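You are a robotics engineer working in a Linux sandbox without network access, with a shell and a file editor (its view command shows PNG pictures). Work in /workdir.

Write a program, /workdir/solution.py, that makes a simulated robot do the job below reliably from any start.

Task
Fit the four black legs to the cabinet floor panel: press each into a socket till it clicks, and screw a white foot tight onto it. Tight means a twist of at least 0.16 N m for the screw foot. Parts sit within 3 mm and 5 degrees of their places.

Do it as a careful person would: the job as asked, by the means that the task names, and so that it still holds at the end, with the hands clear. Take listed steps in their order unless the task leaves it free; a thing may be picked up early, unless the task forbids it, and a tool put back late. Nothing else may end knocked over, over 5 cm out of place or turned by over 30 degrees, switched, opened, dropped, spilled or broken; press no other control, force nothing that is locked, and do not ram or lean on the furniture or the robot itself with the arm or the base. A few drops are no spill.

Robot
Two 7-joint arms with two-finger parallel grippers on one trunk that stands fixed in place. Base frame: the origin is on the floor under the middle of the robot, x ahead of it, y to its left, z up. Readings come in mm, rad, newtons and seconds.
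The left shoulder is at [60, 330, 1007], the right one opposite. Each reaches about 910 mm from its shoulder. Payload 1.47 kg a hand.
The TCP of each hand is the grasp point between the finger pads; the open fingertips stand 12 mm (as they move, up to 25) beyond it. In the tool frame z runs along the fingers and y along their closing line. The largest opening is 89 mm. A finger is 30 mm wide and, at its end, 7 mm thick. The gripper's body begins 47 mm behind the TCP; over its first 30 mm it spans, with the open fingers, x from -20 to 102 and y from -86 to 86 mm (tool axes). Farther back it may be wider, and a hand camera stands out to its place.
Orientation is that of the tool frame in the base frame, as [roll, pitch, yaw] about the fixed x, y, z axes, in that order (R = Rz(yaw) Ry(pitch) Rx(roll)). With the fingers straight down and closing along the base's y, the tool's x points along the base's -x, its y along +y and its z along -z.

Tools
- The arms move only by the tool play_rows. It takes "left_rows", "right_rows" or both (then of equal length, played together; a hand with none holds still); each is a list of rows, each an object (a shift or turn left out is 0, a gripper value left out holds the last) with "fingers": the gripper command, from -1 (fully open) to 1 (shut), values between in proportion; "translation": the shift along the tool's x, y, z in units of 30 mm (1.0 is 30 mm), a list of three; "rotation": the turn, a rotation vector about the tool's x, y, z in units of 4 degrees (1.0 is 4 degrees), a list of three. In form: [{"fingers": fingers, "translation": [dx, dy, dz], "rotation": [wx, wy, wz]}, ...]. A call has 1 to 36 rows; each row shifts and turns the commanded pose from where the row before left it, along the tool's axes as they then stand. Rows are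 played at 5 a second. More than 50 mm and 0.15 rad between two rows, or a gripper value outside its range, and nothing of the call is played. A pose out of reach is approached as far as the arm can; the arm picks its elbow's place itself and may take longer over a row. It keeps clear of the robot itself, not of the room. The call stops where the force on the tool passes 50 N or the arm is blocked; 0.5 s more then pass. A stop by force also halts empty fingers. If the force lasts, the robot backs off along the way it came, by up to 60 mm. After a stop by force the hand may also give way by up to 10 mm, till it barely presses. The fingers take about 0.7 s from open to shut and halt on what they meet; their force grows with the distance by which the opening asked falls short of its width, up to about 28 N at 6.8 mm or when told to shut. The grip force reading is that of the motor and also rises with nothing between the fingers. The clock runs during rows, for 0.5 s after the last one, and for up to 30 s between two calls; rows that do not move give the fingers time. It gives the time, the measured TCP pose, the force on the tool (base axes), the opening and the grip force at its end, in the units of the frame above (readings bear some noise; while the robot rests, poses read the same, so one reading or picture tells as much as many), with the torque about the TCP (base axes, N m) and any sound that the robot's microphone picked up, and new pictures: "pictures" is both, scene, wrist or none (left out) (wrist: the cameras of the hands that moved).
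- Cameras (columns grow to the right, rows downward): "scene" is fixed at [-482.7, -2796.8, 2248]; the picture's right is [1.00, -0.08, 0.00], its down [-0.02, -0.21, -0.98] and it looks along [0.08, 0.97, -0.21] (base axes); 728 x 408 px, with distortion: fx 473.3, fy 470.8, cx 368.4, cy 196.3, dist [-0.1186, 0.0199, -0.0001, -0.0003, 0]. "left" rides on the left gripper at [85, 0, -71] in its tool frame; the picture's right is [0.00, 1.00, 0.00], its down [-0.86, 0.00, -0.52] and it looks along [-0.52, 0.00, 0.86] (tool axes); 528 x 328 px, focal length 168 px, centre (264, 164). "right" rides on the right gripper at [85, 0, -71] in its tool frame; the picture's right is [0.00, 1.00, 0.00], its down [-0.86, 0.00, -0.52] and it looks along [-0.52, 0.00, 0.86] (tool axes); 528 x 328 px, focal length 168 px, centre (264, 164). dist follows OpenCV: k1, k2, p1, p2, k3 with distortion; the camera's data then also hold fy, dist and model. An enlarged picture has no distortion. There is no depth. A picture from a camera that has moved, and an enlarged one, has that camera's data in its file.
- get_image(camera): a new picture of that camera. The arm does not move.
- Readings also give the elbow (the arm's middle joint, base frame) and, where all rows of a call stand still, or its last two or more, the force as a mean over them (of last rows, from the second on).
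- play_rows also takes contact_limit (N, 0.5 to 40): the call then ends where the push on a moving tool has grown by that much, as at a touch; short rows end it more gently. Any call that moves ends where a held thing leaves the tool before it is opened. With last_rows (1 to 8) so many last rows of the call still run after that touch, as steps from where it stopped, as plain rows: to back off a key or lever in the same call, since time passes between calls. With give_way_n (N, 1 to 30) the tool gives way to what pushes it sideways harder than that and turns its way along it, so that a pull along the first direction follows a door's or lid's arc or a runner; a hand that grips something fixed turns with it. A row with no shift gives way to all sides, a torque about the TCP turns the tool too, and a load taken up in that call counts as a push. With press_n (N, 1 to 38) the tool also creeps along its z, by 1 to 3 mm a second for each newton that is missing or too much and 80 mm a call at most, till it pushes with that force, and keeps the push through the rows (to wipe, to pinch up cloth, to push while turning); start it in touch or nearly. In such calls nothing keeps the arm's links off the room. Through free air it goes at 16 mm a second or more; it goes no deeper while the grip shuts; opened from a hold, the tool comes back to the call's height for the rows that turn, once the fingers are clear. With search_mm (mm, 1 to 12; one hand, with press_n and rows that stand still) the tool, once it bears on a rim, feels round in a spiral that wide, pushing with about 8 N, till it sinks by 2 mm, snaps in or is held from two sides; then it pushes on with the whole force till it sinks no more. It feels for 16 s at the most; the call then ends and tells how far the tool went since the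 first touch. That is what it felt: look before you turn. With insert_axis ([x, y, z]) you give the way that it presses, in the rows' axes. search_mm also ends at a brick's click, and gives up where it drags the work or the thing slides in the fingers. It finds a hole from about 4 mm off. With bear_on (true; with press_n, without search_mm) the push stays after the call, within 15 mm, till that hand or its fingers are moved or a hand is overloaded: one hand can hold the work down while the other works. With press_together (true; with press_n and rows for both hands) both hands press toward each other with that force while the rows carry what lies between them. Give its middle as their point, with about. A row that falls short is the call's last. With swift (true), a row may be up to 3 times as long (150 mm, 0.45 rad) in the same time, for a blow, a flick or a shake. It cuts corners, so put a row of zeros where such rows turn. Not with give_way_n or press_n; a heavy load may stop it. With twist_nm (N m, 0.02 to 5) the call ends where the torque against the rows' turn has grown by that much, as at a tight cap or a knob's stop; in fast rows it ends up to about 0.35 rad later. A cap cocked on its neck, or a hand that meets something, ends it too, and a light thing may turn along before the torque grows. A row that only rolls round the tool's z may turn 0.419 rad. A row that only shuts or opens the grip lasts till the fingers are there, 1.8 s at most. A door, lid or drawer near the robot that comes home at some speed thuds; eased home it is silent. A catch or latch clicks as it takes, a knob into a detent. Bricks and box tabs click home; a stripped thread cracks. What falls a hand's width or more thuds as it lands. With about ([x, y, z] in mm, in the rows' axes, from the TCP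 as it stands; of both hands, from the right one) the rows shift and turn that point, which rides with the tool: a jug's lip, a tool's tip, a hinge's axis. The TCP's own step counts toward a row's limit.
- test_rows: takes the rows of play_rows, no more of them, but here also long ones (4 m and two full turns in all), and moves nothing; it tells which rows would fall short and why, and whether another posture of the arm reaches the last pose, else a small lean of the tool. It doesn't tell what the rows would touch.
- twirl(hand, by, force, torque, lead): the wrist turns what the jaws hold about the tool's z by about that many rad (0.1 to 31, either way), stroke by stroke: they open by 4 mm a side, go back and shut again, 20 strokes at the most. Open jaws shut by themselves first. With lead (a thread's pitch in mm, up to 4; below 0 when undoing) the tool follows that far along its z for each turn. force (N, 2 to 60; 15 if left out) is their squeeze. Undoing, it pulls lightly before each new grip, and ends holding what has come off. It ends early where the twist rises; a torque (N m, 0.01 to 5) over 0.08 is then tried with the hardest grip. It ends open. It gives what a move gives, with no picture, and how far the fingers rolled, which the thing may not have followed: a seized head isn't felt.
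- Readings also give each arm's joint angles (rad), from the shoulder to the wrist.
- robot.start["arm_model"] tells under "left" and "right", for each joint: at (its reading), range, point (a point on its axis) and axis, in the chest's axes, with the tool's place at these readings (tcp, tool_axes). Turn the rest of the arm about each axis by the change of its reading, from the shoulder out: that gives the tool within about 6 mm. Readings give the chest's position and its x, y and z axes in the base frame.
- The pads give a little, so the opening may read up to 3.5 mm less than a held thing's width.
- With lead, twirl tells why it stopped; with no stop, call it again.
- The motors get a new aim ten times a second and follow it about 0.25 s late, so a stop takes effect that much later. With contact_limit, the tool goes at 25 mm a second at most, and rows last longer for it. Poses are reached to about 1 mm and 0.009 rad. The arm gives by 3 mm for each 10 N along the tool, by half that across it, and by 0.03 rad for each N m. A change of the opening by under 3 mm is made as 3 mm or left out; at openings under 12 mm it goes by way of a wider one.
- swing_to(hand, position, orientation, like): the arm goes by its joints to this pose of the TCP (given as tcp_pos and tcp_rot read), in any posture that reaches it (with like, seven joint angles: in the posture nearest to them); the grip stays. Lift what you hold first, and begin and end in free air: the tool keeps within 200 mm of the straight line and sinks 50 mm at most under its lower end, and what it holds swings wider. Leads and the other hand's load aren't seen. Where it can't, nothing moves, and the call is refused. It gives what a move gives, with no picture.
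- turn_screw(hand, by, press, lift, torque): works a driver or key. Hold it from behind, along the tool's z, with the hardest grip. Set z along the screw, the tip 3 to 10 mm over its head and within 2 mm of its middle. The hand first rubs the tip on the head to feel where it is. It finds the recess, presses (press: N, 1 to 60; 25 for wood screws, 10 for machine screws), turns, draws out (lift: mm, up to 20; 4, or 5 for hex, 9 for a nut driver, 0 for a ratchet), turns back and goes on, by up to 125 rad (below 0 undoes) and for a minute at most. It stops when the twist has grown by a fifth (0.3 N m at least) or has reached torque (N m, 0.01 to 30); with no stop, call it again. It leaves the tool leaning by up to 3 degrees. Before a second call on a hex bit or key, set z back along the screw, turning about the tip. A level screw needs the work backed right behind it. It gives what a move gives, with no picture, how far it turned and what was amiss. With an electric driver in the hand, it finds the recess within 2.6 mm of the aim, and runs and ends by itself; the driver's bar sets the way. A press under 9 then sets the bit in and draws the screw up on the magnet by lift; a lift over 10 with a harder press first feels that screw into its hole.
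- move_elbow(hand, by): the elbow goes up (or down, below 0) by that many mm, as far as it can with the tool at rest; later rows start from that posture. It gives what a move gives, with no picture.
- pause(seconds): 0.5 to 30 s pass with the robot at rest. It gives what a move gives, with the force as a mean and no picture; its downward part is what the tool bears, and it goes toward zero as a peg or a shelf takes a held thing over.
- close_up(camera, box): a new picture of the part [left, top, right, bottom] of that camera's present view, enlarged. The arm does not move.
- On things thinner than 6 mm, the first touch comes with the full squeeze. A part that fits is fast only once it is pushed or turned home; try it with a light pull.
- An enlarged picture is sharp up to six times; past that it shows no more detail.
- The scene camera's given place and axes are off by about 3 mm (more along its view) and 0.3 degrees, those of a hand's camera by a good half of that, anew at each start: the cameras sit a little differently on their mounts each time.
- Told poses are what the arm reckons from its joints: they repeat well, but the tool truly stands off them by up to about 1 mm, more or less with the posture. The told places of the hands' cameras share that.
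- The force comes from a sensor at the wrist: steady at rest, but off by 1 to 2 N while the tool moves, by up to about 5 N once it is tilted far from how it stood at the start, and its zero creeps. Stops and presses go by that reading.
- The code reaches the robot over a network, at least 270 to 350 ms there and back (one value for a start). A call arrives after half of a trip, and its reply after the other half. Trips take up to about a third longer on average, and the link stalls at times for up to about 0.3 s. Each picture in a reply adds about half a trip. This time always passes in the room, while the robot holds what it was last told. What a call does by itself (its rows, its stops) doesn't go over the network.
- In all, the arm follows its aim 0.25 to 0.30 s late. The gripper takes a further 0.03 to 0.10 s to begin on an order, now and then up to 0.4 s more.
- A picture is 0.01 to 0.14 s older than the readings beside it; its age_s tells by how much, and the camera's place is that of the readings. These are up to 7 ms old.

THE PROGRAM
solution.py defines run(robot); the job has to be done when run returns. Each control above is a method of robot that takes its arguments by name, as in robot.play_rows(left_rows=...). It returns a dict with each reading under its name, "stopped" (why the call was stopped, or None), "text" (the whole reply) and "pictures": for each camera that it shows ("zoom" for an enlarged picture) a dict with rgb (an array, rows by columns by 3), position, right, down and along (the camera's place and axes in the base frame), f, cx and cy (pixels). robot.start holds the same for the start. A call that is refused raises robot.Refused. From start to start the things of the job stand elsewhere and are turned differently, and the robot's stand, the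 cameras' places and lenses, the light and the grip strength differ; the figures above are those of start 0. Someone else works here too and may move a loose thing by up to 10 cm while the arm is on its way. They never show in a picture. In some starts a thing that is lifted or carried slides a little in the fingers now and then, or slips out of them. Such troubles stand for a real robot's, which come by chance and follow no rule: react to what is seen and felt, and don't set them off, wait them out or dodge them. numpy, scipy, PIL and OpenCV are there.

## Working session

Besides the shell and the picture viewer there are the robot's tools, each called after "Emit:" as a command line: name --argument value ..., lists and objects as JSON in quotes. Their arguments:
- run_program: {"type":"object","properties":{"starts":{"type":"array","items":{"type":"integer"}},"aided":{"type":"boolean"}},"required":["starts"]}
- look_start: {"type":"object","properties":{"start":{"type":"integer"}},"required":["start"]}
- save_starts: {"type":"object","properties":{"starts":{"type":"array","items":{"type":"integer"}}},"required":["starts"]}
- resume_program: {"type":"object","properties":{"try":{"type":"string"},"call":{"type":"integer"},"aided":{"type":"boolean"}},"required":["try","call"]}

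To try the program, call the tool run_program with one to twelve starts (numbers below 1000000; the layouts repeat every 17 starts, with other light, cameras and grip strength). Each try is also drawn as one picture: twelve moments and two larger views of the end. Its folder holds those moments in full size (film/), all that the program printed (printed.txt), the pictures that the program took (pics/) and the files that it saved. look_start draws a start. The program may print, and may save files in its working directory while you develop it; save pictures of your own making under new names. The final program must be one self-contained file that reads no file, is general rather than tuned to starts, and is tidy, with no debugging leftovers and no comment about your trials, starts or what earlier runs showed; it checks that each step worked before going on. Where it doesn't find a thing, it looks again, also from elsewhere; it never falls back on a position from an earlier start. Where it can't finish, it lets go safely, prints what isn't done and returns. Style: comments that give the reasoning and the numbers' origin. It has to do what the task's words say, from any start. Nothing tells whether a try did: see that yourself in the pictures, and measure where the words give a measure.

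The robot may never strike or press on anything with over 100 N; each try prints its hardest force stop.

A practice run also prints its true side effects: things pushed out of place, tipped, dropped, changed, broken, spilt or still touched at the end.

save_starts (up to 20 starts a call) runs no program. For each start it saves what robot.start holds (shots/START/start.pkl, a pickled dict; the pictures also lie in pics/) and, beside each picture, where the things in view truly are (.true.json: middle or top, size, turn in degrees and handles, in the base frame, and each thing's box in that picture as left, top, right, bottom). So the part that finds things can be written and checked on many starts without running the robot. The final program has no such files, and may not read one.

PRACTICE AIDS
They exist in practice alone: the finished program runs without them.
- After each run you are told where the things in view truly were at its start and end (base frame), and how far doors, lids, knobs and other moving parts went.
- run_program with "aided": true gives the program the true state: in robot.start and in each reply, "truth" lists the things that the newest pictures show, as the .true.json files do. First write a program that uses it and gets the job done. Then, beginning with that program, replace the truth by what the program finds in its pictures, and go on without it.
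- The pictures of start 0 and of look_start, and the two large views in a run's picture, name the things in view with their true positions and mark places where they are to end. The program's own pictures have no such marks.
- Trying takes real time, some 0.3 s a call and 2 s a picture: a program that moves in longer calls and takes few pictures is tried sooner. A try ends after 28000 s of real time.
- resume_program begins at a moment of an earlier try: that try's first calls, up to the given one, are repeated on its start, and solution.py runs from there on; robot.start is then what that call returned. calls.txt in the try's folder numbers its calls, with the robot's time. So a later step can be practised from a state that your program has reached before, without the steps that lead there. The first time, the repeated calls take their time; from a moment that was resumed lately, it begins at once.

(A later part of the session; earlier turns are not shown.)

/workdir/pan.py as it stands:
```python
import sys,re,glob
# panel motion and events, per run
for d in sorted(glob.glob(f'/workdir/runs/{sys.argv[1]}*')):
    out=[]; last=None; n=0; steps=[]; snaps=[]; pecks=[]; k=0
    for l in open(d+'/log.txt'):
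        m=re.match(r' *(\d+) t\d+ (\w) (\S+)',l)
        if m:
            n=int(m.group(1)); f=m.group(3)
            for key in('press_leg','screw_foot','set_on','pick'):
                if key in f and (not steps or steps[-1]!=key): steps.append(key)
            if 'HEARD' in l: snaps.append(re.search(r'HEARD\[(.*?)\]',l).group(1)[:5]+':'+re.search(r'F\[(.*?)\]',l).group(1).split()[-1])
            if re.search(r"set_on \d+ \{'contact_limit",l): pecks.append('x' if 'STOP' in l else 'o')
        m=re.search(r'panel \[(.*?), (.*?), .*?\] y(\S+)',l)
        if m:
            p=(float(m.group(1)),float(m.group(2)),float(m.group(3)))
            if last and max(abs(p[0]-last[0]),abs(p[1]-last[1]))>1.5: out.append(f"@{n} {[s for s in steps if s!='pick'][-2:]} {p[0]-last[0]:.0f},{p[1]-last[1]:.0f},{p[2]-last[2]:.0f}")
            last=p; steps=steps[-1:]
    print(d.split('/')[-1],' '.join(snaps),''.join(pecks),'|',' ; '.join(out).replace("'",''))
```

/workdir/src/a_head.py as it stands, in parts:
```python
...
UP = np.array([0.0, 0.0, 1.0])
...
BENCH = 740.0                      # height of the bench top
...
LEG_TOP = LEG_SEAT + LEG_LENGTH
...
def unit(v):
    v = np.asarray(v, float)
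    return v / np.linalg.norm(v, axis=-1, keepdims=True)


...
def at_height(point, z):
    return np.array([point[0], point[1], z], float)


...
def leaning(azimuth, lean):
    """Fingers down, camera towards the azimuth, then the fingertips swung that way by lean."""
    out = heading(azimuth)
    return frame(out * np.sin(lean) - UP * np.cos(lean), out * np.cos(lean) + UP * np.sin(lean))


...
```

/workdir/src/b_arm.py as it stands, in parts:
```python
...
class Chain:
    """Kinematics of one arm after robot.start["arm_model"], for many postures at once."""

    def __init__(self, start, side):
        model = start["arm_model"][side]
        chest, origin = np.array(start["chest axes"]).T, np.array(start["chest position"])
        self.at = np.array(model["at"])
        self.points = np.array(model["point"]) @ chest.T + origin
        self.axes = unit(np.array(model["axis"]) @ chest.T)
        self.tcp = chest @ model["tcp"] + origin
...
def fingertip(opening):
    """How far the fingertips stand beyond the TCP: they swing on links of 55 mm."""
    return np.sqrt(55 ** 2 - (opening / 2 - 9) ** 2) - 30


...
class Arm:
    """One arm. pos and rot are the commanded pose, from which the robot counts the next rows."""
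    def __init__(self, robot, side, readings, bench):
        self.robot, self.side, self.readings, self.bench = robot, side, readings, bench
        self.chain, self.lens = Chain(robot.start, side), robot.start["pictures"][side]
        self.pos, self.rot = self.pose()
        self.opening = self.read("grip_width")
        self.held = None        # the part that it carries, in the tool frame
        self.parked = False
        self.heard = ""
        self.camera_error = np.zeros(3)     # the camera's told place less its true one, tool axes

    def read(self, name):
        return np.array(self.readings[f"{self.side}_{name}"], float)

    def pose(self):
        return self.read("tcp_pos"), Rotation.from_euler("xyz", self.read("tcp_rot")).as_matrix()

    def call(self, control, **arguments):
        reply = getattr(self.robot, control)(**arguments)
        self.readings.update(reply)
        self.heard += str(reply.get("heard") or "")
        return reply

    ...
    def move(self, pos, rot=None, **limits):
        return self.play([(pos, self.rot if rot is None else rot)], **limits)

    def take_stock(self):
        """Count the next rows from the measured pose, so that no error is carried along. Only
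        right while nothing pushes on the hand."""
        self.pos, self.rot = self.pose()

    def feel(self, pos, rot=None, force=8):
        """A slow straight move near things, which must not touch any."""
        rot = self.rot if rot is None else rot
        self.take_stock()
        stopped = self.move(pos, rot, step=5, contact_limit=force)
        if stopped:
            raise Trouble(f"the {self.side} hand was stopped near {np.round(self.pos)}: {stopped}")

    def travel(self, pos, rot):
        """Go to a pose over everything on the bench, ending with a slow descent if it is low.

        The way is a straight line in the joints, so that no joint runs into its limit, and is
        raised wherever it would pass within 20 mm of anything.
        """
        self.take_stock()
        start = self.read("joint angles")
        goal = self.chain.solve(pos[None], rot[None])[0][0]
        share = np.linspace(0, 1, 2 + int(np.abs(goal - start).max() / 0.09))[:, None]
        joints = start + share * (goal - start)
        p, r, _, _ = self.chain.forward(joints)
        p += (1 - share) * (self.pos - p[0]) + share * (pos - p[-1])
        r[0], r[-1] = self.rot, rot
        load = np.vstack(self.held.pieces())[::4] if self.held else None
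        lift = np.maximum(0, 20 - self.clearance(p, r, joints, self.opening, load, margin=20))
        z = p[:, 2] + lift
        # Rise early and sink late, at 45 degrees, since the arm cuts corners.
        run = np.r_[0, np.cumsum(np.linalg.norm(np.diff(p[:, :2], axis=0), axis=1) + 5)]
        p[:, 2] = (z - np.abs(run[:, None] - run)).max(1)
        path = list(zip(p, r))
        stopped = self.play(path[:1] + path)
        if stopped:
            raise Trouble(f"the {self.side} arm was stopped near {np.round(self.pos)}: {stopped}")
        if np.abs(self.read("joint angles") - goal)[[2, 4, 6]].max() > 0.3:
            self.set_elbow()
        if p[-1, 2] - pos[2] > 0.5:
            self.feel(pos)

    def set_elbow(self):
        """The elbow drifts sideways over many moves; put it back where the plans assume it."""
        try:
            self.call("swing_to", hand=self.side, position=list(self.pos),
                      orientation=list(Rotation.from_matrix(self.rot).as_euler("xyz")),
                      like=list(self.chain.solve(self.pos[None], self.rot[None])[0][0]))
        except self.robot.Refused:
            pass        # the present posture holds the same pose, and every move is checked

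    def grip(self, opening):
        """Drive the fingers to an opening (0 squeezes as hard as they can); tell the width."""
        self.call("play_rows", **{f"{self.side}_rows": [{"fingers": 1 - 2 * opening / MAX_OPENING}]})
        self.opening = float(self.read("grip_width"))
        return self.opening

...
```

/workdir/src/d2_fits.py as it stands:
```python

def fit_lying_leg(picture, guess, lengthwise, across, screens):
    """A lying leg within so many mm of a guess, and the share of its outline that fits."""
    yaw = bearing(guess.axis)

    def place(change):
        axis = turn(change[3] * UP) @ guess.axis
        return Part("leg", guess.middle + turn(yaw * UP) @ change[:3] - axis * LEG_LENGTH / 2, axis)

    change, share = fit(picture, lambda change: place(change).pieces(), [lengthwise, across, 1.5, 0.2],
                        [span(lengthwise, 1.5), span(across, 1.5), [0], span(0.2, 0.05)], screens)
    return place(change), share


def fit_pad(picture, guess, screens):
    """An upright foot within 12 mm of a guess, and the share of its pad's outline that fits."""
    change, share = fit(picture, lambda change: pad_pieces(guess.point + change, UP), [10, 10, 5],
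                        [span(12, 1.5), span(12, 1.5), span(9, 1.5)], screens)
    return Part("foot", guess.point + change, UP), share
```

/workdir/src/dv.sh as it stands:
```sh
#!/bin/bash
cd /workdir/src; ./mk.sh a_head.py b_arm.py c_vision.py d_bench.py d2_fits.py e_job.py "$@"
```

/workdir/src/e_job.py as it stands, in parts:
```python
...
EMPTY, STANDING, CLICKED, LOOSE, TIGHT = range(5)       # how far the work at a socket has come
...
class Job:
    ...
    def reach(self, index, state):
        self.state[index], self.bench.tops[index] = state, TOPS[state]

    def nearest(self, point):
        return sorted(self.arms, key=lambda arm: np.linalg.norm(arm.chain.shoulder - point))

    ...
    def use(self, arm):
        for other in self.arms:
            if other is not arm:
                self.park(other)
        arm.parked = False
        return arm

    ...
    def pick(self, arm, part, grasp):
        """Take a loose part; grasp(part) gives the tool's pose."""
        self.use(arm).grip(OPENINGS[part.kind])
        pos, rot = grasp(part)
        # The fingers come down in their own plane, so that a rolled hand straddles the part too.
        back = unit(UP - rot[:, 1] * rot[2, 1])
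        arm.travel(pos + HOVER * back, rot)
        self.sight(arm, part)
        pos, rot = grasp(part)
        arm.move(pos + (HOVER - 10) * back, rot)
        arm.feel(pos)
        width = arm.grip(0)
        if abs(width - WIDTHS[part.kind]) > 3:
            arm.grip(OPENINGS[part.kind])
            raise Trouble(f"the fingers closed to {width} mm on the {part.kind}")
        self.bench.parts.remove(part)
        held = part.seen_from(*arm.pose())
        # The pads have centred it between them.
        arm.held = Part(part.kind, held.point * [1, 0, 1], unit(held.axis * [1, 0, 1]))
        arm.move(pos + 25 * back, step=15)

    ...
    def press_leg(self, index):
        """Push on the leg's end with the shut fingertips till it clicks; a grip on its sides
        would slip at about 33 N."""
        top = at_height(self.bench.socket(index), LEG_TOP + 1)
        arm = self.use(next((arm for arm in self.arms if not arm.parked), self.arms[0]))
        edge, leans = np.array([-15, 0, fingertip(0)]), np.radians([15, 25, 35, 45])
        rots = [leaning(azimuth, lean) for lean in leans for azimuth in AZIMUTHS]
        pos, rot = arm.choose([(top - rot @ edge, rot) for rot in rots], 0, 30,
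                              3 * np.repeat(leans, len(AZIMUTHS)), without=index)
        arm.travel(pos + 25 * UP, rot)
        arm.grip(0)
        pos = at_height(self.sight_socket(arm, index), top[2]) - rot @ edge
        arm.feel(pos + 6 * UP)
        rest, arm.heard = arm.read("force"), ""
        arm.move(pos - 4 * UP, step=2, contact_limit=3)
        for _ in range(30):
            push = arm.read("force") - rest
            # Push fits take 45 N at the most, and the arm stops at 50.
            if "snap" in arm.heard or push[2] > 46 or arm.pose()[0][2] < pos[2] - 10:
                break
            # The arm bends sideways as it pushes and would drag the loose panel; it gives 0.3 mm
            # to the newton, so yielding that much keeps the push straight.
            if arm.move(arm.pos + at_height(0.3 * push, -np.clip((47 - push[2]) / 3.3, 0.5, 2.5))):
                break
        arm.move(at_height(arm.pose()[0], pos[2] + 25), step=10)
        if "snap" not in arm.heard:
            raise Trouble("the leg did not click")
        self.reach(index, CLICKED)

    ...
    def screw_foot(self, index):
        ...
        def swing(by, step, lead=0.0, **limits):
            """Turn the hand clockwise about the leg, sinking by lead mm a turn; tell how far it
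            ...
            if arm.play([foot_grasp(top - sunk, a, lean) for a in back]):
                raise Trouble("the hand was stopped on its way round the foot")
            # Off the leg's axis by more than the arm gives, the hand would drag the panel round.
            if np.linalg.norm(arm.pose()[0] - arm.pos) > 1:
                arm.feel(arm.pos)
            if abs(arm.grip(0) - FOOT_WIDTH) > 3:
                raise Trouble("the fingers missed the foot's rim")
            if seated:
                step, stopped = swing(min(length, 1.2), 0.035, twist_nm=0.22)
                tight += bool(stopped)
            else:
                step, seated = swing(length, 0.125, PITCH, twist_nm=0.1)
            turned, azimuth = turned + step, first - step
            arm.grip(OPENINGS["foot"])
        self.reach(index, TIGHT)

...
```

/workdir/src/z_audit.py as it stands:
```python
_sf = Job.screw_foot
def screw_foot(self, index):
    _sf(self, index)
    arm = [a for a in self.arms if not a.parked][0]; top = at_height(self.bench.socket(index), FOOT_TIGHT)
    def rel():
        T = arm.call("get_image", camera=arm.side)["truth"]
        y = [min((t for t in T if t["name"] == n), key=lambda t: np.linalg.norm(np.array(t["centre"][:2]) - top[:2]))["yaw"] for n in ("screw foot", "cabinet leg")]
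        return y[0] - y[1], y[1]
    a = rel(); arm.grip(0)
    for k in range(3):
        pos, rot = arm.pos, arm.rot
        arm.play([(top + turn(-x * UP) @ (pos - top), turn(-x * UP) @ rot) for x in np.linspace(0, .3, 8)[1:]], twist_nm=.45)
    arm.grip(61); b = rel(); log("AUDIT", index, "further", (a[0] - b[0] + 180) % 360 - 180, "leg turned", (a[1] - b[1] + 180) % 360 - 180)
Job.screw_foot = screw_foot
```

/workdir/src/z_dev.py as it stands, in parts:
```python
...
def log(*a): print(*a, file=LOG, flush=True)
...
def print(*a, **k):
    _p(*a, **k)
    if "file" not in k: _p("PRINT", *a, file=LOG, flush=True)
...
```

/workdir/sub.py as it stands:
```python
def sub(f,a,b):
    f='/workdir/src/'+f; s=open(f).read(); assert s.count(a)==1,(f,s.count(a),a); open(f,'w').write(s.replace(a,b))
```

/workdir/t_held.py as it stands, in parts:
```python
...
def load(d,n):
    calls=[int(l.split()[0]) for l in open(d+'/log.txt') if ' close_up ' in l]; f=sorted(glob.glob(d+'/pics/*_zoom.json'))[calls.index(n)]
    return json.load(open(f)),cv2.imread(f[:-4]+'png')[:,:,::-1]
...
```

```bash
cd /workdir; python3 - <<'E'
import pickle
s=pickle.load(open('shots/1/start.pkl','rb'))
p=s['pictures']['left']
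open('src/z_res.py','w').write('MODEL = '+repr(s['arm_model'])+'''
def resumed(robot, pickled=None):
    st = robot.start
    if "arm_model" not in st: st["arm_model"] = MODEL
    if not st.get("pictures") or "left" not in st["pictures"] or "right" not in st["pictures"]:
        st["pictures"] = {k: dict(rgb=np.zeros((328, 528, 3)), f=168., cx=264., cy=164.) for k in ("left", "right")}
    return Job(robot)
''')
E
cat > src/x1.py <<'E'
def run(robot):
    job = resumed(robot); arm = job.arms[0]; rest = np.array([-.9,.3,.2])
    p0 = arm.pose()[0]
    for _ in range(7):
        push = arm.read("force") - rest
        arm.move(arm.pos + at_height(0.3 * push, -2.5))
    d = unit(arm.pos - arm.pose()[0]); log("dir", d * 100, arm.pos - arm.pose()[0])
    for n in (18, 22, 26, 30, 34, 38):
        r = arm.call("play_rows", left_rows=[{}] * 8, press_n=n, insert_axis=list(arm.rot.T @ d), bear_on=True)
        log(n, r["text"][-260:].replace("\n", " | "))
        if arm.heard: break
    arm.take_stock(); arm.move(arm.pos + 20 * UP); arm.call("get_image", camera="left"); log([(t["name"], t["centre"]) for t in arm.readings["truth"] if "cabinet" in t["name"]])
E
src/dv.sh z_dev.py z_res.py x1.py; grep -n "" runs/020_start7/calls.txt | sed -n '1,3p;112,120p' | cut -c1-160
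```

```text
1:1 7.0 s play_rows
2:2 13.9 s play_rows
3:3 15.5 s swing_to
112:112 255.8 s play_rows
113:113 256.9 s play_rows
114:114 257.9 s play_rows
115:115 259.0 s play_rows
116:116 260.6 s play_rows
117:117 262.1 s play_rows
118:118 270.4 s play_rows
119:119 271.7 s play_rows
120:120 273.3 s swing_to
```

Emit:
resume_program --try "020_start7" --call 102 --aided true

```text
start 7: the program ran to its end; ended at 271 s after 15 calls; force stops 0; side effects: none; picture: runs/021_start7/film.png
truly, at the start (base frame, mm): cabinet leg middle [461.0, 147.0, 757.0], turned -43.0 degrees; cabinet leg middle [554.0, 139.0, 757.0], turned -147.0 degrees; cabinet leg middle [645.0, 220.0, 757.0], turned 70.0 degrees; cabinet leg middle [673.0, 142.0, 757.0], turned -148.0 degrees; screw foot middle [792.0, -308.0, 756.0], turned -131.0 degrees; screw foot middle [473.0, -199.0, 756.0], turned 119.0 degrees; screw foot middle [600.0, -290.0, 756.0], turned -47.0 degrees; screw foot middle [504.0, -326.0, 756.0], turned -16.0 degrees; blue pipe stub middle [580.0, 295.0, 780.0], turned -90.0 degrees; cabinet floor panel middle [645.0, -85.0, 759.0], turned -90.0 degrees; red pipe stub middle [630.0, 295.0, 780.0], turned -90.0 degrees; blue pipe stub middle [580.0, 345.0, 780.0], turned -90.0 degrees; red pipe stub middle [630.0, 345.0, 780.0], turned -90.0 degrees; pipe block middle [605.0, 345.0, 752.0], turned -90.0 degrees; blue pipe stub middle [580.0, 395.0, 780.0], turned -90.0 degrees; pressure gauge middle [700.0, 305.0, 757.0], turned -90.0 degrees
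truly, at the end (base frame, mm): cabinet leg middle [672.0, -140.0, 775.0], turned -50.0 degrees; cabinet leg middle [554.0, 139.0, 757.0], turned -147.0 degrees; cabinet leg middle [645.0, 220.0, 757.0], turned 70.0 degrees; cabinet leg middle [708.0, -196.0, 810.0], turned 108.0 degrees; screw foot middle [792.0, -308.0, 756.0], turned -131.0 degrees; screw foot middle [473.0, -199.0, 756.0], turned 119.0 degrees; screw foot middle [600.0, -290.0, 756.0], turned -47.0 degrees; screw foot middle [504.0, -326.0, 756.0], turned -16.0 degrees; cabinet floor panel middle [646.0, -86.0, 759.0], turned -90.0 degrees; cabinet leg leaflet middle [906.0, -12.0, 873.0], turned -95.0 degrees
```

```bash
cd /workdir; d=$(ls -d runs/02* | tail -1); echo $d; cut -c1-330 $d/log.txt | tail -n +6
```

```text
runs/021_start7
  6 t251 l  1  p[ 707.4 -197.7  885.7] lean36 az-40 F[-1.5  0.6 12.4] Tz0.02 w0.0 q[ 0.  -0.   0.6 -0. ]  
  7 t252 l  1  p[ 707.  -198.2  885.5] lean36 az-40 F[-1.7  0.6 14. ] Tz0.02 w0.0 q[ 0.  -0.   0.5 -0. ]  
dir [ -7.8  12.6 -98.9] [ -1.3   2.2 -17.1]
  8 t255 l  8 {'press_n': 18} p[ 707.7 -198.1  885.2] lean37 az-40 F[-1.1  0.4 18.3] Tz0.01 w0.0 q[ 0.  -0.   0.5 -0. ]  
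18  -0.567, -0.009, 2.307, 0.002, 1.152, -0.038] | right_elbow: [-38.1, -273.1, 1282.0] | left joints allow a turn about the tool's z of: [3.316, -3.316] | chest position: [-0.3, 0.0, 1007.0] | chest axes: [[1.0, 0.0, 0.0004], [0.0, 1.0, -0.0001], [-0.0004, 0.0001, 1.0]]
  9 t258 l  8 {'press_n': 22} p[ 708.2 -197.8  884.7] lean37 az-40 F[-0.7  0.4 21.9] Tz0.02 w0.0 q[ 0.  -0.   0.5 -0. ]  
22  -0.567, -0.009, 2.307, 0.002, 1.152, -0.038] | right_elbow: [-38.1, -273.1, 1282.0] | left joints allow a turn about the tool's z of: [3.316, -3.316] | chest position: [-0.4, 0.0, 1007.0] | chest axes: [[1.0, 0.0, 0.0005], [0.0, 1.0, -0.0002], [-0.0005, 0.0002, 1.0]]
 10 t260 l  8 {'press_n': 26} p[ 708.2 -198.   886.2] lean38 az-40 F[-0.8  0.2  3.1] Tz0.03 w0.0 q[ 0.  -0.   0.5 -0. ] STOP[stopped in row 8 (left hand): the arm was blocked; the commanded pose ] 
      text: left joints allow a turn about the tool's z of: [3.316, -3.491] | stops so far: 1 | stopped in row 8 (left hand): the arm was blocked; the commanded pose is now the measured one
26 llow a turn about the tool's z of: [3.316, -3.491] | chest position: [0.1, -0.1, 1007.0] | chest axes: [[1.0, 0.0, 0.0], [0.0, 1.0, 0.0], [0.0, 0.0, 1.0]] | stops so far: 1 | stopped in row 8 (left hand): the arm was blocked; the commanded pose is now the measured one
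 11 t264 l  8 {'press_n': 30} p[ 709.8 -198.7  885.8] lean40 az-40 F[-0.6  0.4  2.3] Tz0.00 w0.0 q[ 0.  -0.   0.4 -0. ] STOP[stopped in row 8 (left hand): the arm was blocked; the commanded pose ] 
      text: left joints allow a turn about the tool's z of: [3.491, -3.491] | stops so far: 2 | stopped in row 8 (left hand): the arm was blocked; the commanded pose is now the measured one
30 llow a turn about the tool's z of: [3.491, -3.491] | chest position: [0.1, -0.1, 1007.0] | chest axes: [[1.0, 0.0, 0.0], [0.0, 1.0, 0.0], [0.0, 0.0, 1.0]] | stops so far: 2 | stopped in row 8 (left hand): the arm was blocked; the commanded pose is now the measured one
 12 t266 l  8 {'press_n': 34} p[ 710.4 -198.6  885.6] lean42 az-40 F[-1.2  0.1  3.1] Tz0.03 w0.0 q[ 0.  -0.   0.3 -0. ] STOP[stopped in row 8 (left hand): the arm was blocked; the commanded pose ] 
      text: left joints allow a turn about the tool's z of: [3.491, -3.491] | stops so far: 3 | stopped in row 8 (left hand): the arm was blocked; the commanded pose is now the measured one
34 llow a turn about the tool's z of: [3.491, -3.491] | chest position: [0.1, -0.1, 1007.0] | chest axes: [[1.0, 0.0, 0.0], [0.0, 1.0, 0.0], [0.0, 0.0, 1.0]] | stops so far: 3 | stopped in row 8 (left hand): the arm was blocked; the commanded pose is now the measured one
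 13 t270 l  8 {'press_n': 38} p[ 712.7 -200.3  885.3] lean44 az-40 F[-0.6  0.   3.3] Tz0.04 w0.0 q[ 0.  -0.   0.3 -0. ] STOP[stopped in row 8 (left hand): the arm was blocked; the commanded pose ] 
      text: left joints allow a turn about the tool's z of: [3.491, -3.491] | stops so far: 4 | stopped in row 8 (left hand): the arm was blocked; the commanded pose is now the measured one
38 llow a turn about the tool's z of: [3.491, -3.491] | chest position: [0.1, -0.1, 1007.0] | chest axes: [[1.0, 0.0, 0.0], [0.0, 1.0, 0.0], [0.0, 0.0, 1.0]] | stops so far: 4 | stopped in row 8 (left hand): the arm was blocked; the commanded pose is now the measured one
 14 t271 l  1  p[ 712.4 -199.2  900.9] lean44 az-40 F[-0.6  0.3 -0.5] Tz0.05 w0.0 q[ 0.  -0.   0.3 -0. ]  
 15 t0 l  get_image  p[ 712.4 -199.2  900.9] lean44 az-40 F[-0.6  0.3 -0.5] Tz0.05 w0.0 q[ 0.  -0.   0.3 -0. ]  
[('cabinet leg', [672.0, -140.0, 775.0]), ('cabinet leg', [554.0, 139.0, 757.0]), ('cabinet leg', [645.0, 220.0, 757.0]), ('cabinet leg', [708.0, -196.0, 810.0]), ('cabinet floor panel', [646.0, -86.0, 759.0]), ('cabinet leg leaflet', [906.0, -12.0, 873.0])]
```

```bash
cd /workdir; cat > snaps.py <<'E'
import re,glob,sys,numpy as np
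for d in sorted(glob.glob('/workdir/runs/0*')):
    if not re.search(sys.argv[1],d): continue
    try: L=open(d+'/log.txt').read().split('\n')
    except: continue
    out=[];k=0;F=0
    for l in L:
        m=re.match(r' *\d+ t\d+ (\w) (\S*press\S*) 1 .*?p\[(.*?)\] lean(\d+).*?F\[(.*?)\]',l)
        if m and 'grip' not in m.group(2) and 'feel' not in m.group(2):
            k+=1; p=np.array(m.group(3).split(),float); r=np.hypot(p[0]-60,p[1]-(330 if m.group(1)=='l' else -330))
            if 'snap' in l or 'STOP' in l: out.append(f"{m.group(1)} r{r:.0f} n{k} {F}{'B' if 'STOP' in l else ''}")
            F=m.group(5).split()[-1]
        else: k=0
    print(d[14:],' | '.join(out))
E
python3 snaps.py '018|019|020'
cat > src/x1.py <<'E'
def run(robot):
    job = resumed(robot); L, R = job.arms
    B = job.bench; B.clutter[:] = BENCH + 40; B.middle = np.array([645, -85.]); job.reach(0, STANDING)
    L.move(L.pos + 40 * UP); job.use(R)
    for lean, az, elbow in ((15, 10, 0), (35, 10, 0), (15, 10, -120)):
        rot = leaning(np.radians(az), np.radians(lean)); pos = np.array([707, -195.5, LEG_TOP + 1]) - rot @ [-15, 0, fingertip(0)]
        R.travel(pos + 25 * UP, rot); R.grip(0)
        if elbow: R.call("move_elbow", hand="right", by=elbow)
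        R.feel(pos + 6 * UP); rest = R.read("force"); R.move(pos - 4 * UP, step=2, contact_limit=3)
        for _ in range(30):
            push = R.read("force") - rest; log("   lag", R.pos - R.pose()[0], push)
            if push[2] > 46 or R.move(R.pos + at_height(0.3 * push, -2.5)): break
        R.move(at_height(R.pose()[0], pos[2] + 25), step=10)
E
src/dv.sh z_dev.py z_res.py x1.py
```

```text
018_start1 r r683 n14 32.8 | l r703 n12 26.4 | r r564 n8 21.5 | l r590 n9 22.2
019_start0 r r688 n9 19.9 | r r772 n12 23.9 | l r716 n7 14.5 | l r592 n7 16.9
019_start2 l r804 n9 16.6 | l r706 n9 19.4 | r r566 n6 14.7 | l r592 n9 22.5
019_start3 l r803 n11 19.7 | l r708 n11 23.8 | l r718 n10 21.4 | l r595 n6 13.6
019_start4 r r672 n14 32.8 | l r725 n12 26.6 | l r752 n11 23. | l r617 n8 20.1
019_start5 r r682 n14 32.2 | l r703 n11 23.3 | r r565 n8 20.3 | l r590 n10 25.7
019_start6 r r685 n7 15.1 | r r770 n13 25.3 | l r719 n9 18.9 | r r674 n8 17.
020_start4 r r670 n12 27.8 | l r726 n13 28.6 | l r751 n13 27.1 | l r616 n8 19.7
020_start7 l r836 n14 25.7B | l r836 n14 25.3B | l r836 n14 24.8B | l r836 n14 25.5B
020_start8 l r834 n14 24.3B | l r836 n14 24.7B | l r833 n14 24.3B | l r835 n14 23.7B
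020_start9 l r759 n8 15.2 | r r820 n14 26.6 | l r654 n6 12.5 | l r557 n9 23.2
```

Emit:
resume_program --try "020_start7" --call 102

```text
start 7: the program ran to its end; ended at 344 s after 66 calls; force stops 0; side effects: none; picture: runs/022_start7/film.png
truly, at the start (base frame, mm): cabinet leg middle [461.0, 147.0, 757.0], turned -43.0 degrees; cabinet leg middle [554.0, 139.0, 757.0], turned -147.0 degrees; cabinet leg middle [645.0, 220.0, 757.0], turned 70.0 degrees; cabinet leg middle [673.0, 142.0, 757.0], turned -148.0 degrees; screw foot middle [792.0, -308.0, 756.0], turned -131.0 degrees; screw foot middle [473.0, -199.0, 756.0], turned 119.0 degrees; screw foot middle [600.0, -290.0, 756.0], turned -47.0 degrees; screw foot middle [504.0, -326.0, 756.0], turned -16.0 degrees; blue pipe stub middle [580.0, 295.0, 780.0], turned -90.0 degrees; cabinet floor panel middle [645.0, -85.0, 759.0], turned -90.0 degrees; red pipe stub middle [630.0, 295.0, 780.0], turned -90.0 degrees; blue pipe stub middle [580.0, 345.0, 780.0], turned -90.0 degrees; red pipe stub middle [630.0, 345.0, 780.0], turned -90.0 degrees; pipe block middle [605.0, 345.0, 752.0], turned -90.0 degrees; blue pipe stub middle [580.0, 395.0, 780.0], turned -90.0 degrees; pressure gauge middle [700.0, 305.0, 757.0], turned -90.0 degrees
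truly, at the end (base frame, mm): cabinet leg middle [672.0, -139.0, 775.0], turned -50.0 degrees; cabinet leg middle [554.0, 139.0, 757.0], turned -147.0 degrees; cabinet leg middle [645.0, 220.0, 757.0], turned 70.0 degrees; cabinet leg middle [708.0, -195.0, 809.0], turned 108.0 degrees; screw foot middle [792.0, -308.0, 756.0], turned -131.0 degrees; screw foot middle [473.0, -199.0, 756.0], turned 119.0 degrees; screw foot middle [600.0, -290.0, 756.0], turned -47.0 degrees; screw foot middle [504.0, -326.0, 756.0], turned -16.0 degrees; cabinet floor panel middle [646.0, -85.0, 759.0], turned -90.0 degrees; cabinet leg leaflet middle [906.0, -12.0, 873.0], turned -95.0 degrees; blue pipe stub middle [580.0, 395.0, 780.0], turned -90.0 degrees; blue pipe stub middle [580.0, 345.0, 780.0], turned -90.0 degrees; red pipe stub middle [630.0, 395.0, 780.0], turned -90.0 degrees; blue pipe stub middle [580.0, 295.0, 780.0], turned -90.0 degrees; red pipe stub middle [630.0, 345.0, 780.0], turned -90.0 degrees; pipe block middle [605.0, 345.0, 752.0], turned -90.0 degrees
```

```bash
cd /workdir; d=$(ls -d runs/02* | tail -1); grep -B3 "STOP.*block\|HEARD\|elbow\| r  [3-9] " $d/log.txt | grep -v text: | tr -s ' '| cut -c1-170
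```

```text
 1 t247 l 1 p[ 705.4 -196. 923.6] lean35 az-40 F[-0.6 0.2 0.4] Tz0.03 w0.0 q[ 0. -0. 0.7 -0. ] 
 2 t256 l use/park/travel 36 p[ 419.6 511.7 1090.8] lean15 az25 F[-0.6 0.3 0. ] Tz0.00 w0.0 q[-0.3 -0.2 1.1 0.1] 
 3 t257 l use/park/travel 2 p[ 380.9 519.3 1080.5] lean14 az29 F[ 0. 0.2 -0.5] Tz0.00 w0.0 q[-0.3 -0.2 1.2 0.2] 
 4 t259 l park/travel/set_elbow swing_to p[ 380.5 520.3 1080. ] lean14 az29 F[-0.5 0.3 0. ] Tz-0.01 w0.0 q[-0. 0. 1.2 -0. ] 
 5 t264 r travel 22 p[ 714.9 -193.1 909.6] lean15 az10 F[-0.4 0.6 0.7] Tz-0.02 w46.7 q[ 0.3 -0.2 0.8 0.2] 
 6 t266 r grip 1 p[ 714.8 -193.6 909.9] lean15 az10 F[-0.2 0.4 0.7] Tz-0.01 w0.0 q[ 0.3 -0.2 0.8 0.2] 
 7 t267 r feel 4 {'contact_limit': 8} p[ 715.1 -194.3 890.5] lean15 az10 F[-0.2 0.6 0.7] Tz-0.01 w0.0 q[ 0.3 -0.2 0.8 0.2] 
 8 t269 r 5 {'contact_limit': 3} p[ 715.7 -194.2 884.5] lean15 az10 F[-0.3 0.4 1.3] Tz0.00 w0.0 q[ 0.3 -0.2 0.7 0.2] STOP[stopped in row 5 (right hand): the force on the 
--
 lag [ -4.7 -1.2 -21.7] [-0.1 -0.2 22.9]
 18 t280 r 1 p[ 719. -193.4 883.7] lean17 az10 F[-2.3 0.2 27.5] Tz-0.03 w0.0 q[ 0.3 -0.2 0.7 0.2] 
 lag [ -4.9 -1.2 -24.2] [-2.1 -0.4 26.8]
 19 t281 r 1 p[ 717.4 -193.5 883. ] lean16 az10 F[-8.5 -1.3 30.8] Tz-0.02 w0.0 q[ 0.3 -0.2 0.7 0.2] HEARD[snap]
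--
 lag [ -7.6 -2.2 -34. ] [-2.6 -0.9 36. ]
 23 t286 r 1 p[ 716. -193.8 883.5] lean17 az10 F[-4.2 -0.5 39.2] Tz-0.01 w0.0 q[ 0.3 -0.2 0.7 0.2] 
 lag [ -8.4 -2.5 -36.5] [-4. -1.1 38.5]
 24 t287 r 1 p[ 715.8 -193.8 883.8] lean17 az10 F[-0.2 0.4 1.1] Tz-0.01 w0.0 q[ 0.3 -0.2 0.7 0.2] STOP[stopped in row 1 (right hand): the arm was blocked; the commanded p
 25 t289 r 3 p[ 716.5 -194. 907.6] lean17 az10 F[-0.3 0.6 0.7] Tz-0.02 w0.0 q[ 0.3 -0.2 0.7 0.2] 
 26 t292 r travel 9 p[ 705.8 -195.8 910.7] lean35 az10 F[-0.7 1.2 2. ] Tz-0.10 w0.0 q[ 0.2 -0.3 0.2 0.3] 
 27 t293 r grip 1 p[ 705.9 -195.7 911.1] lean35 az10 F[-0.7 1.5 2. ] Tz-0.12 w0.0 q[ 0.2 -0.3 0.2 0.3] 
 28 t294 r feel 4 {'contact_limit': 8} p[ 705.6 -195.5 890.9] lean35 az10 F[-0.6 1.7 1.8] Tz-0.14 w0.0 q[ 0.1 -0.4 0.1 0.3] 
 29 t297 r 5 {'contact_limit': 3} p[ 705.8 -195.9 884.5] lean35 az10 F[-0.4 1.4 2.9] Tz-0.10 w0.0 q[ 0.1 -0.4 0.1 0.3] STOP[stopped in row 5 (right hand): the force on th
--
 lag [ -7.4 -2.8 -32.1] [-1.4 -0.1 33. ]
 43 t312 r 1 p[ 704.8 -196.1 884. ] lean38 az10 F[-4. 1.2 38.3] Tz-0.20 w0.0 q[ 0.1 -0.4 0. 0.3] 
 lag [ -7.9 -2.8 -34.5] [-3.4 -0.5 36.5]
 44 t314 r 1 p[ 705.2 -195.9 884.3] lean38 az10 F[-3.6 0.2 6.6] Tz-0.12 w0.0 q[ 0.1 -0.4 0. 0.4] STOP[stopped in row 1 (right hand): the arm was blocked; the commanded po
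 45 t315 r 3 p[ 704.9 -196.7 909.8] lean38 az10 F[-0.8 1.5 2. ] Tz-0.13 w0.0 q[ 0.1 -0.4 0.1 0.3] 
 46 t318 r travel 10 p[ 715.2 -193.1 908.4] lean15 az10 F[-0.2 0.7 0. ] Tz-0.02 w0.0 q[ 0.2 -0.2 0.8 0.1] 
 47 t319 r grip 1 p[ 715.3 -193.3 908.7] lean15 az10 F[-0.3 0.7 0.4] Tz-0.02 w0.0 q[ 0.2 -0.2 0.8 0.1] 
 48 t322 r move_elbow {'by': -120} p[ 715.6 -194.1 909.3] lean15 az10 F[-0.3 0.3 -0.4] Tz-0.02 w0.0 q[ 1.5 -1.4 1.4 0.6] 
 49 t323 r feel 4 {'contact_limit': 8} p[ 715. -193.4 890.1] lean15 az10 F[-0.2 0.5 0.4] Tz-0.01 w0.0 q[ 1.5 -1.4 1.3 0.6] 
 50 t325 r 5 {'contact_limit': 3} p[ 715.4 -193.5 883.3] lean15 az10 F[-0.3 0.5 1.1] Tz-0.02 w0.0 q[ 1.5 -1.4 1.3 0.7] STOP[stopped in row 5 (right hand): the force on th
--
 lag [ -3.6 -4.4 -34.8] [-0.8 -1.2 42.8]
 65 t342 r 1 p[ 714.6 -193.6 883.1] lean17 az10 F[-2.3 -1.8 47. ] Tz0.00 w0.0 q[ 1.5 -1.4 1.3 0.7] 
 lag [ -3.9 -4.8 -37.3] [-2.1 -2.3 46.6]
 66 t344 r 7 p[ 714.4 -193.6 908.9] lean15 az10 F[-0.4 0.6 0.5] Tz-0.02 w0.0 q[ 1.5 -1.3 1.3 0.6] 
```

```bash
cd /workdir; python3 - <<'E'
from sub import sub
s=open('src/b_arm.py').read()
a=s.index("    def set_elbow(self):"); b=s.index("    def grip(self")
s=s[:a]+'''    def move_elbow(self, by):
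        try:
            self.call("move_elbow", hand=self.side, by=by)
        except self.robot.Refused:
            pass        # the hand holds the same pose either way

'''+s[b:]
open('src/b_arm.py','w').write(s)
sub('b_arm.py','''        if np.abs(self.read("joint angles") - goal)[[2, 4, 6]].max() > 0.3:
            self.set_elbow()
''','''        # The elbow drifts sideways over many rows; at its highest it is where the plans assume it.
        if abs(self.read("joint angles")[2]) > 0.3:
            self.move_elbow(150)
''')
sub('e_job.py','''        arm = self.use(next((arm for arm in self.arms if not arm.parked), self.arms[0]))
''','''        arm = self.use(self.nearest(top)[0])
''')
sub('e_job.py','''        arm.grip(0)
        pos = at_height''','''        arm.grip(0)
        # With the elbow up, the arm counts as blocked at 25 to 40 N, by its reach; swung down to
        # the side it is stiffer and gives the full force.
        arm.move_elbow(-120)
        pos = at_height''')
sub('e_job.py','''step=10)
        if "snap" not in''','''step=10)
        arm.move_elbow(150)
        if "snap" not in''')
sub('e_job.py','swing(min(length, 1.2), 0.035, twist_nm=0.22)','swing(min(length, 1.2), 0.04, twist_nm=0.3)')
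E
cat > src/z_max.py <<'E'
import inspect
_pl = Job.press_leg
_call2 = Arm.call
HIDE = [False]
def call3(self, control, **a):
    h = self.heard; r = _call2(self, control, **a)
    if HIDE[0] and not (control == "move_elbow" and a["by"] > 0): self.heard = h
    elif HIDE[0]: self.heard = "snap"
    return r
Arm.call = call3
def press_leg(self, index):
    HIDE[0] = True
    try: _pl(self, index)
    finally: HIDE[0] = False
Job.press_leg = press_leg
E
src/dv.sh z_dev.py z_audit.py z_max.py
```

```text
(no output)
```

Emit:
run_program --starts '[16,7,8]' --aided true

```text
start 16: the program ran to its end; ended at 1198 s after 521 calls; force stops 0; side effects: none; picture: runs/023_start16/film.png
truly, at the start (base frame, mm): cabinet leg middle [512.0, 189.0, 757.0], turned -169.0 degrees; cabinet leg middle [655.0, 232.0, 757.0], turned -71.0 degrees; cabinet leg middle [518.0, 327.0, 757.0], turned -112.0 degrees; cabinet leg middle [818.0, 273.0, 757.0], turned -128.0 degrees; screw foot middle [600.0, -197.0, 756.0], turned 3.0 degrees; screw foot middle [683.0, -233.0, 756.0], turned -5.0 degrees; screw foot middle [778.0, -222.0, 756.0], turned -69.0 degrees; screw foot middle [519.0, -275.0, 756.0], turned -148.0 degrees; blue pipe stub middle [630.0, 395.0, 780.0], turned -90.0 degrees; red pipe stub middle [680.0, 395.0, 780.0], turned -90.0 degrees; blue pipe stub middle [630.0, 445.0, 780.0], turned -90.0 degrees; red pipe stub middle [680.0, 445.0, 780.0], turned -90.0 degrees; pipe block middle [655.0, 445.0, 752.0], turned -90.0 degrees; blue pipe stub middle [630.0, 495.0, 780.0], turned -90.0 degrees; pressure gauge middle [750.0, 405.0, 757.0], turned -90.0 degrees; red pipe stub middle [680.0, 495.0, 780.0], turned -90.0 degrees
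truly, at the end (base frame, mm): cabinet leg middle [634.0, -98.0, 809.0], turned 38.0 degrees; cabinet leg middle [636.0, 122.0, 809.0], turned 9.0 degrees; cabinet leg middle [760.0, 121.0, 809.0], turned 168.0 degrees; cabinet leg middle [758.0, -99.0, 809.0], turned 72.0 degrees; screw foot middle [636.0, 122.0, 855.0], turned -57.0 degrees; screw foot middle [634.0, -98.0, 855.0], turned -56.0 degrees; screw foot middle [758.0, -99.0, 855.0], turned -93.0 degrees; screw foot middle [760.0, 121.0, 855.0], turned -179.0 degrees; pipe block middle [655.0, 445.0, 752.0], turned -90.0 degrees
states [4, 4, 4, 4]
calls 521 cpu 15

start 7: the program ran to its end; ended at 1273 s after 534 calls; force stops 0; side effects: none; picture: runs/023_start7/film.png
truly, at the start (base frame, mm): cabinet leg middle [461.0, 147.0, 757.0], turned -43.0 degrees; cabinet leg middle [554.0, 139.0, 757.0], turned -147.0 degrees; cabinet leg middle [645.0, 220.0, 757.0], turned 70.0 degrees; cabinet leg middle [673.0, 142.0, 757.0], turned -148.0 degrees; screw foot middle [792.0, -308.0, 756.0], turned -131.0 degrees; screw foot middle [473.0, -199.0, 756.0], turned 119.0 degrees; screw foot middle [600.0, -290.0, 756.0], turned -47.0 degrees; screw foot middle [504.0, -326.0, 756.0], turned -16.0 degrees; blue pipe stub middle [580.0, 295.0, 780.0], turned -90.0 degrees; cabinet floor panel middle [645.0, -85.0, 759.0], turned -90.0 degrees; red pipe stub middle [630.0, 295.0, 780.0], turned -90.0 degrees; blue pipe stub middle [580.0, 345.0, 780.0], turned -90.0 degrees; red pipe stub middle [630.0, 345.0, 780.0], turned -90.0 degrees; pipe block middle [605.0, 345.0, 752.0], turned -90.0 degrees; blue pipe stub middle [580.0, 395.0, 780.0], turned -90.0 degrees; pressure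 gauge middle [700.0, 305.0, 757.0], turned -90.0 degrees
truly, at the end (base frame, mm): cabinet leg middle [706.0, -197.0, 809.0], turned -156.0 degrees; cabinet leg middle [582.0, -197.0, 809.0], turned 143.0 degrees; cabinet leg middle [583.0, 23.0, 809.0], turned 175.0 degrees; cabinet leg middle [707.0, 23.0, 809.0], turned 36.0 degrees; screw foot middle [583.0, 23.0, 855.0], turned -160.0 degrees; screw foot middle [707.0, 23.0, 855.0], turned 94.0 degrees; screw foot middle [706.0, -197.0, 855.0], turned -93.0 degrees; screw foot middle [582.0, -197.0, 855.0], turned -84.0 degrees; blue pipe stub middle [580.0, 395.0, 780.0], turned -90.0 degrees; blue pipe stub middle [580.0, 345.0, 780.0], turned -90.0 degrees; red pipe stub middle [630.0, 395.0, 780.0], turned -90.0 degrees; blue pipe stub middle [580.0, 295.0, 780.0], turned -90.0 degrees; red pipe stub middle [630.0, 345.0, 780.0], turned -90.0 degrees; pipe block middle [605.0, 345.0, 752.0], turned -90.0 degrees
states [4, 4, 4, 4]
calls 534 cpu 16

start 8: the program ran to its end; ended at 1530 s after 615 calls; force stops 1, the hardest at 50 N; side effects: none; picture: runs/023_start8/film.png
truly, at the start (base frame, mm): cabinet leg middle [388.0, 65.0, 757.0], turned -3.0 degrees; cabinet leg middle [767.0, 216.0, 757.0], turned 11.0 degrees; cabinet leg middle [684.0, 165.0, 757.0], turned 76.0 degrees; cabinet leg middle [516.0, 154.0, 757.0], turned -151.0 degrees; screw foot middle [460.0, -185.0, 756.0], turned -67.0 degrees; screw foot middle [593.0, -350.0, 756.0], turned 74.0 degrees; screw foot middle [822.0, -354.0, 756.0], turned -21.0 degrees; screw foot middle [519.0, -362.0, 756.0], turned -177.0 degrees; cabinet floor panel middle [645.0, -85.0, 759.0], turned -90.0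 degrees; blue pipe stub middle [580.0, 295.0, 780.0], turned -90.0 degrees; red pipe stub middle [630.0, 295.0, 780.0], turned -90.0 degrees; blue pipe stub middle [580.0, 345.0, 780.0], turned -90.0 degrees
truly, at the end (base frame, mm): cabinet leg middle [706.0, -194.0, 809.0], turned -130.0 degrees; cabinet leg middle [582.0, 26.0, 809.0], turned -168.0 degrees; cabinet leg middle [582.0, -194.0, 809.0], turned 174.0 degrees; cabinet leg middle [706.0, 26.0, 809.0], turned 35.0 degrees; screw foot middle [706.0, 26.0, 855.0], turned -104.0 degrees; screw foot middle [706.0, -194.0, 855.0], turned 25.0 degrees; screw foot middle [582.0, 26.0, 855.0], turned -29.0 degrees; screw foot middle [582.0, -194.0, 855.0], turned 129.0 degrees; blue pipe stub middle [580.0, 395.0, 780.0], turned -90.0 degrees; blue pipe stub middle [580.0, 345.0, 780.0], turned -90.0 degrees; red pipe stub middle [630.0, 395.0, 780.0], turned -90.0 degrees; blue pipe stub middle [580.0, 295.0, 780.0], turned -90.0 degrees; red pipe stub middle [630.0, 345.0, 780.0], turned -90.0 degrees; pipe block middle [605.0, 345.0, 752.0], turned -90.0 degrees; red pipe stub middle [630.0, 295.0, 780.0], turned -90.0 degrees
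Socket 2: the left arm was stopped near [530. 176. 852.]: stopped in row 8 (left hand): the held thing left the tool; the commanded pose is now the measured one.
Socket 3: the leg is no longer at [767. 216. 756.].
Socket 3: the left arm was stopped near [602. 153. 798.]: stopped in row 32 (left hand): the held thing left the tool; the commanded pose is now the measured one.
states [4, 4, 4, 4]
calls 615 cpu 27
```

```bash
cd /workdir; python3 pan.py 023; python3 snaps.py 023; grep -h "AUDIT" runs/023*/log.txt | tr -s ' ' | tr '\n' ';'; for d in runs/023*; do grep "twist_nm': 0.3" $d/log.txt | sed 's/.*STOP.stopped in row \([0-9]*\).*/\1/; s/.*twist.*/-/' | tr '\n' ' '; echo;  grep -B1 "press_leg [0-9]*  p.*F\[ *-\?[0-9]\.[0-9]* *-\?[0-9]\.[0-9]* *-\?[0-9]\.[0-9]*\]" $d/log.txt | grep -o "F\[[^]]* [34][0-9]\.[0-9 ]*\]" | tr -s ' '| tr '\n' ' '; echo; done; grep -h -B1 move_elbow runs/023_start16/log.txt | grep -o "move_elbow {[^}]*}\|q\[.*\]" | tr -s ' ' | tr '\n' ' ' | cut -c1-900
```

```text
023_start16 snap:28.1 snap:26.2 snap:22.4 snap:23.1  | @380 [screw_foot] 0,-2,0
023_start7 snap:20. snap:31.6 snap:30.7 snap:16.2  | 
023_start8 snap:29.8 snap:31.2 snap:1.4 snap:18.6  | 
023_start16 r r745 n10 25.8 | r r744 n18 44.1B | l r737 n9 22.5 | l r737 n19 45.9B | r r629 n7 19.1 | l r620 n7 19.6
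023_start7 r r669 n6 16.8 | l r723 n11 28. | r r549 n8 25.8 | l r614 n5 13.4
023_start8 r r671 n10 26.3 | l r723 n11 28.3 | r r549 n8 25.5B | l r614 n6 15.4
AUDIT 0 further 1.0 leg turned 7.0;AUDIT 1 further -1.0 leg turned 8.0;AUDIT 2 further 3.0 leg turned 20.0;AUDIT 3 further 4.0 leg turned 21.0;AUDIT 0 further 0.0 leg turned 8.0;AUDIT 1 further 1.0 leg turned 8.0;AUDIT 2 further 4.0 leg turned 26.0;AUDIT 3 further 5.0 leg turned 20.0;AUDIT 0 further 4.0 leg turned 21.0;AUDIT 1 further 5.0 leg turned 18.0;AUDIT 2 further 4.0 leg turned 19.0;AUDIT 3 further 1.0 leg turned 7.0;20 3 30 3 26 3 25 3 

27 12 25 3 30 3 25 3 

25 3 26 3 27 3 25 15 

q[-0.5 -0.3 1.2 0.3] move_elbow {'by': 150} q[-0.4 -0.3 1.2 0.2] q[-0.4 0.1 1.1 -0.1] move_elbow {'by': 150} q[-0.4 0.1 1.1 -0.1] q[-0.3 0.1 1.2 0.3] move_elbow {'by': 150} q[-0.3 0.1 1.2 0.3] q[-0.6 -0.5 1.3 0.4] move_elbow {'by': 150} q[-0.3 -0.2 1.2 0.1] q[-0.6 -0.4 1.3 0.3] move_elbow {'by': 150} q[-0.4 -0.3 1.2 0.2] q[ 0.4 -0.3 1. -0.7] move_elbow {'by': 150} q[ 0.2 -0.1 1. -0.8] q[-0.3 0.2 1. 0.8] move_elbow {'by': 150} q[-0.3 0.2 1. 0.8] q[-0.4 -0.2 0.8 0.2] move_elbow {'by': 150} q[-0.4 -0.2 0.8 0.2] q[-0.3 0.2 1. -0.1] move_elbow {'by': 150} q[-0.3 0.2 1. -0.1] q[-0.3 0. 0.8 -0. ] move_elbow {'by': 150} q[-0.3 0. 0.8 -0. ] q[-0.7 -0.2 0.7 1.5] move_elbow {'by': 150} q[-0.5 -0.5 0.8 1.6] q[ 0.1 -0.1 1. 0. ] move_elbow {'by': -120} q[ 1.9 -1.9 1.6 0.4] q[ 1.9 -1.8 1.6 0.4] move_elbow {'by': 150} q[ 0.4 -0.3 1. 0.1] q[ 0.6 -1.2 1.1 2.5] move_elbow {'by': 150} q[ 0.1 -1.1 1. 2.4] q[
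```

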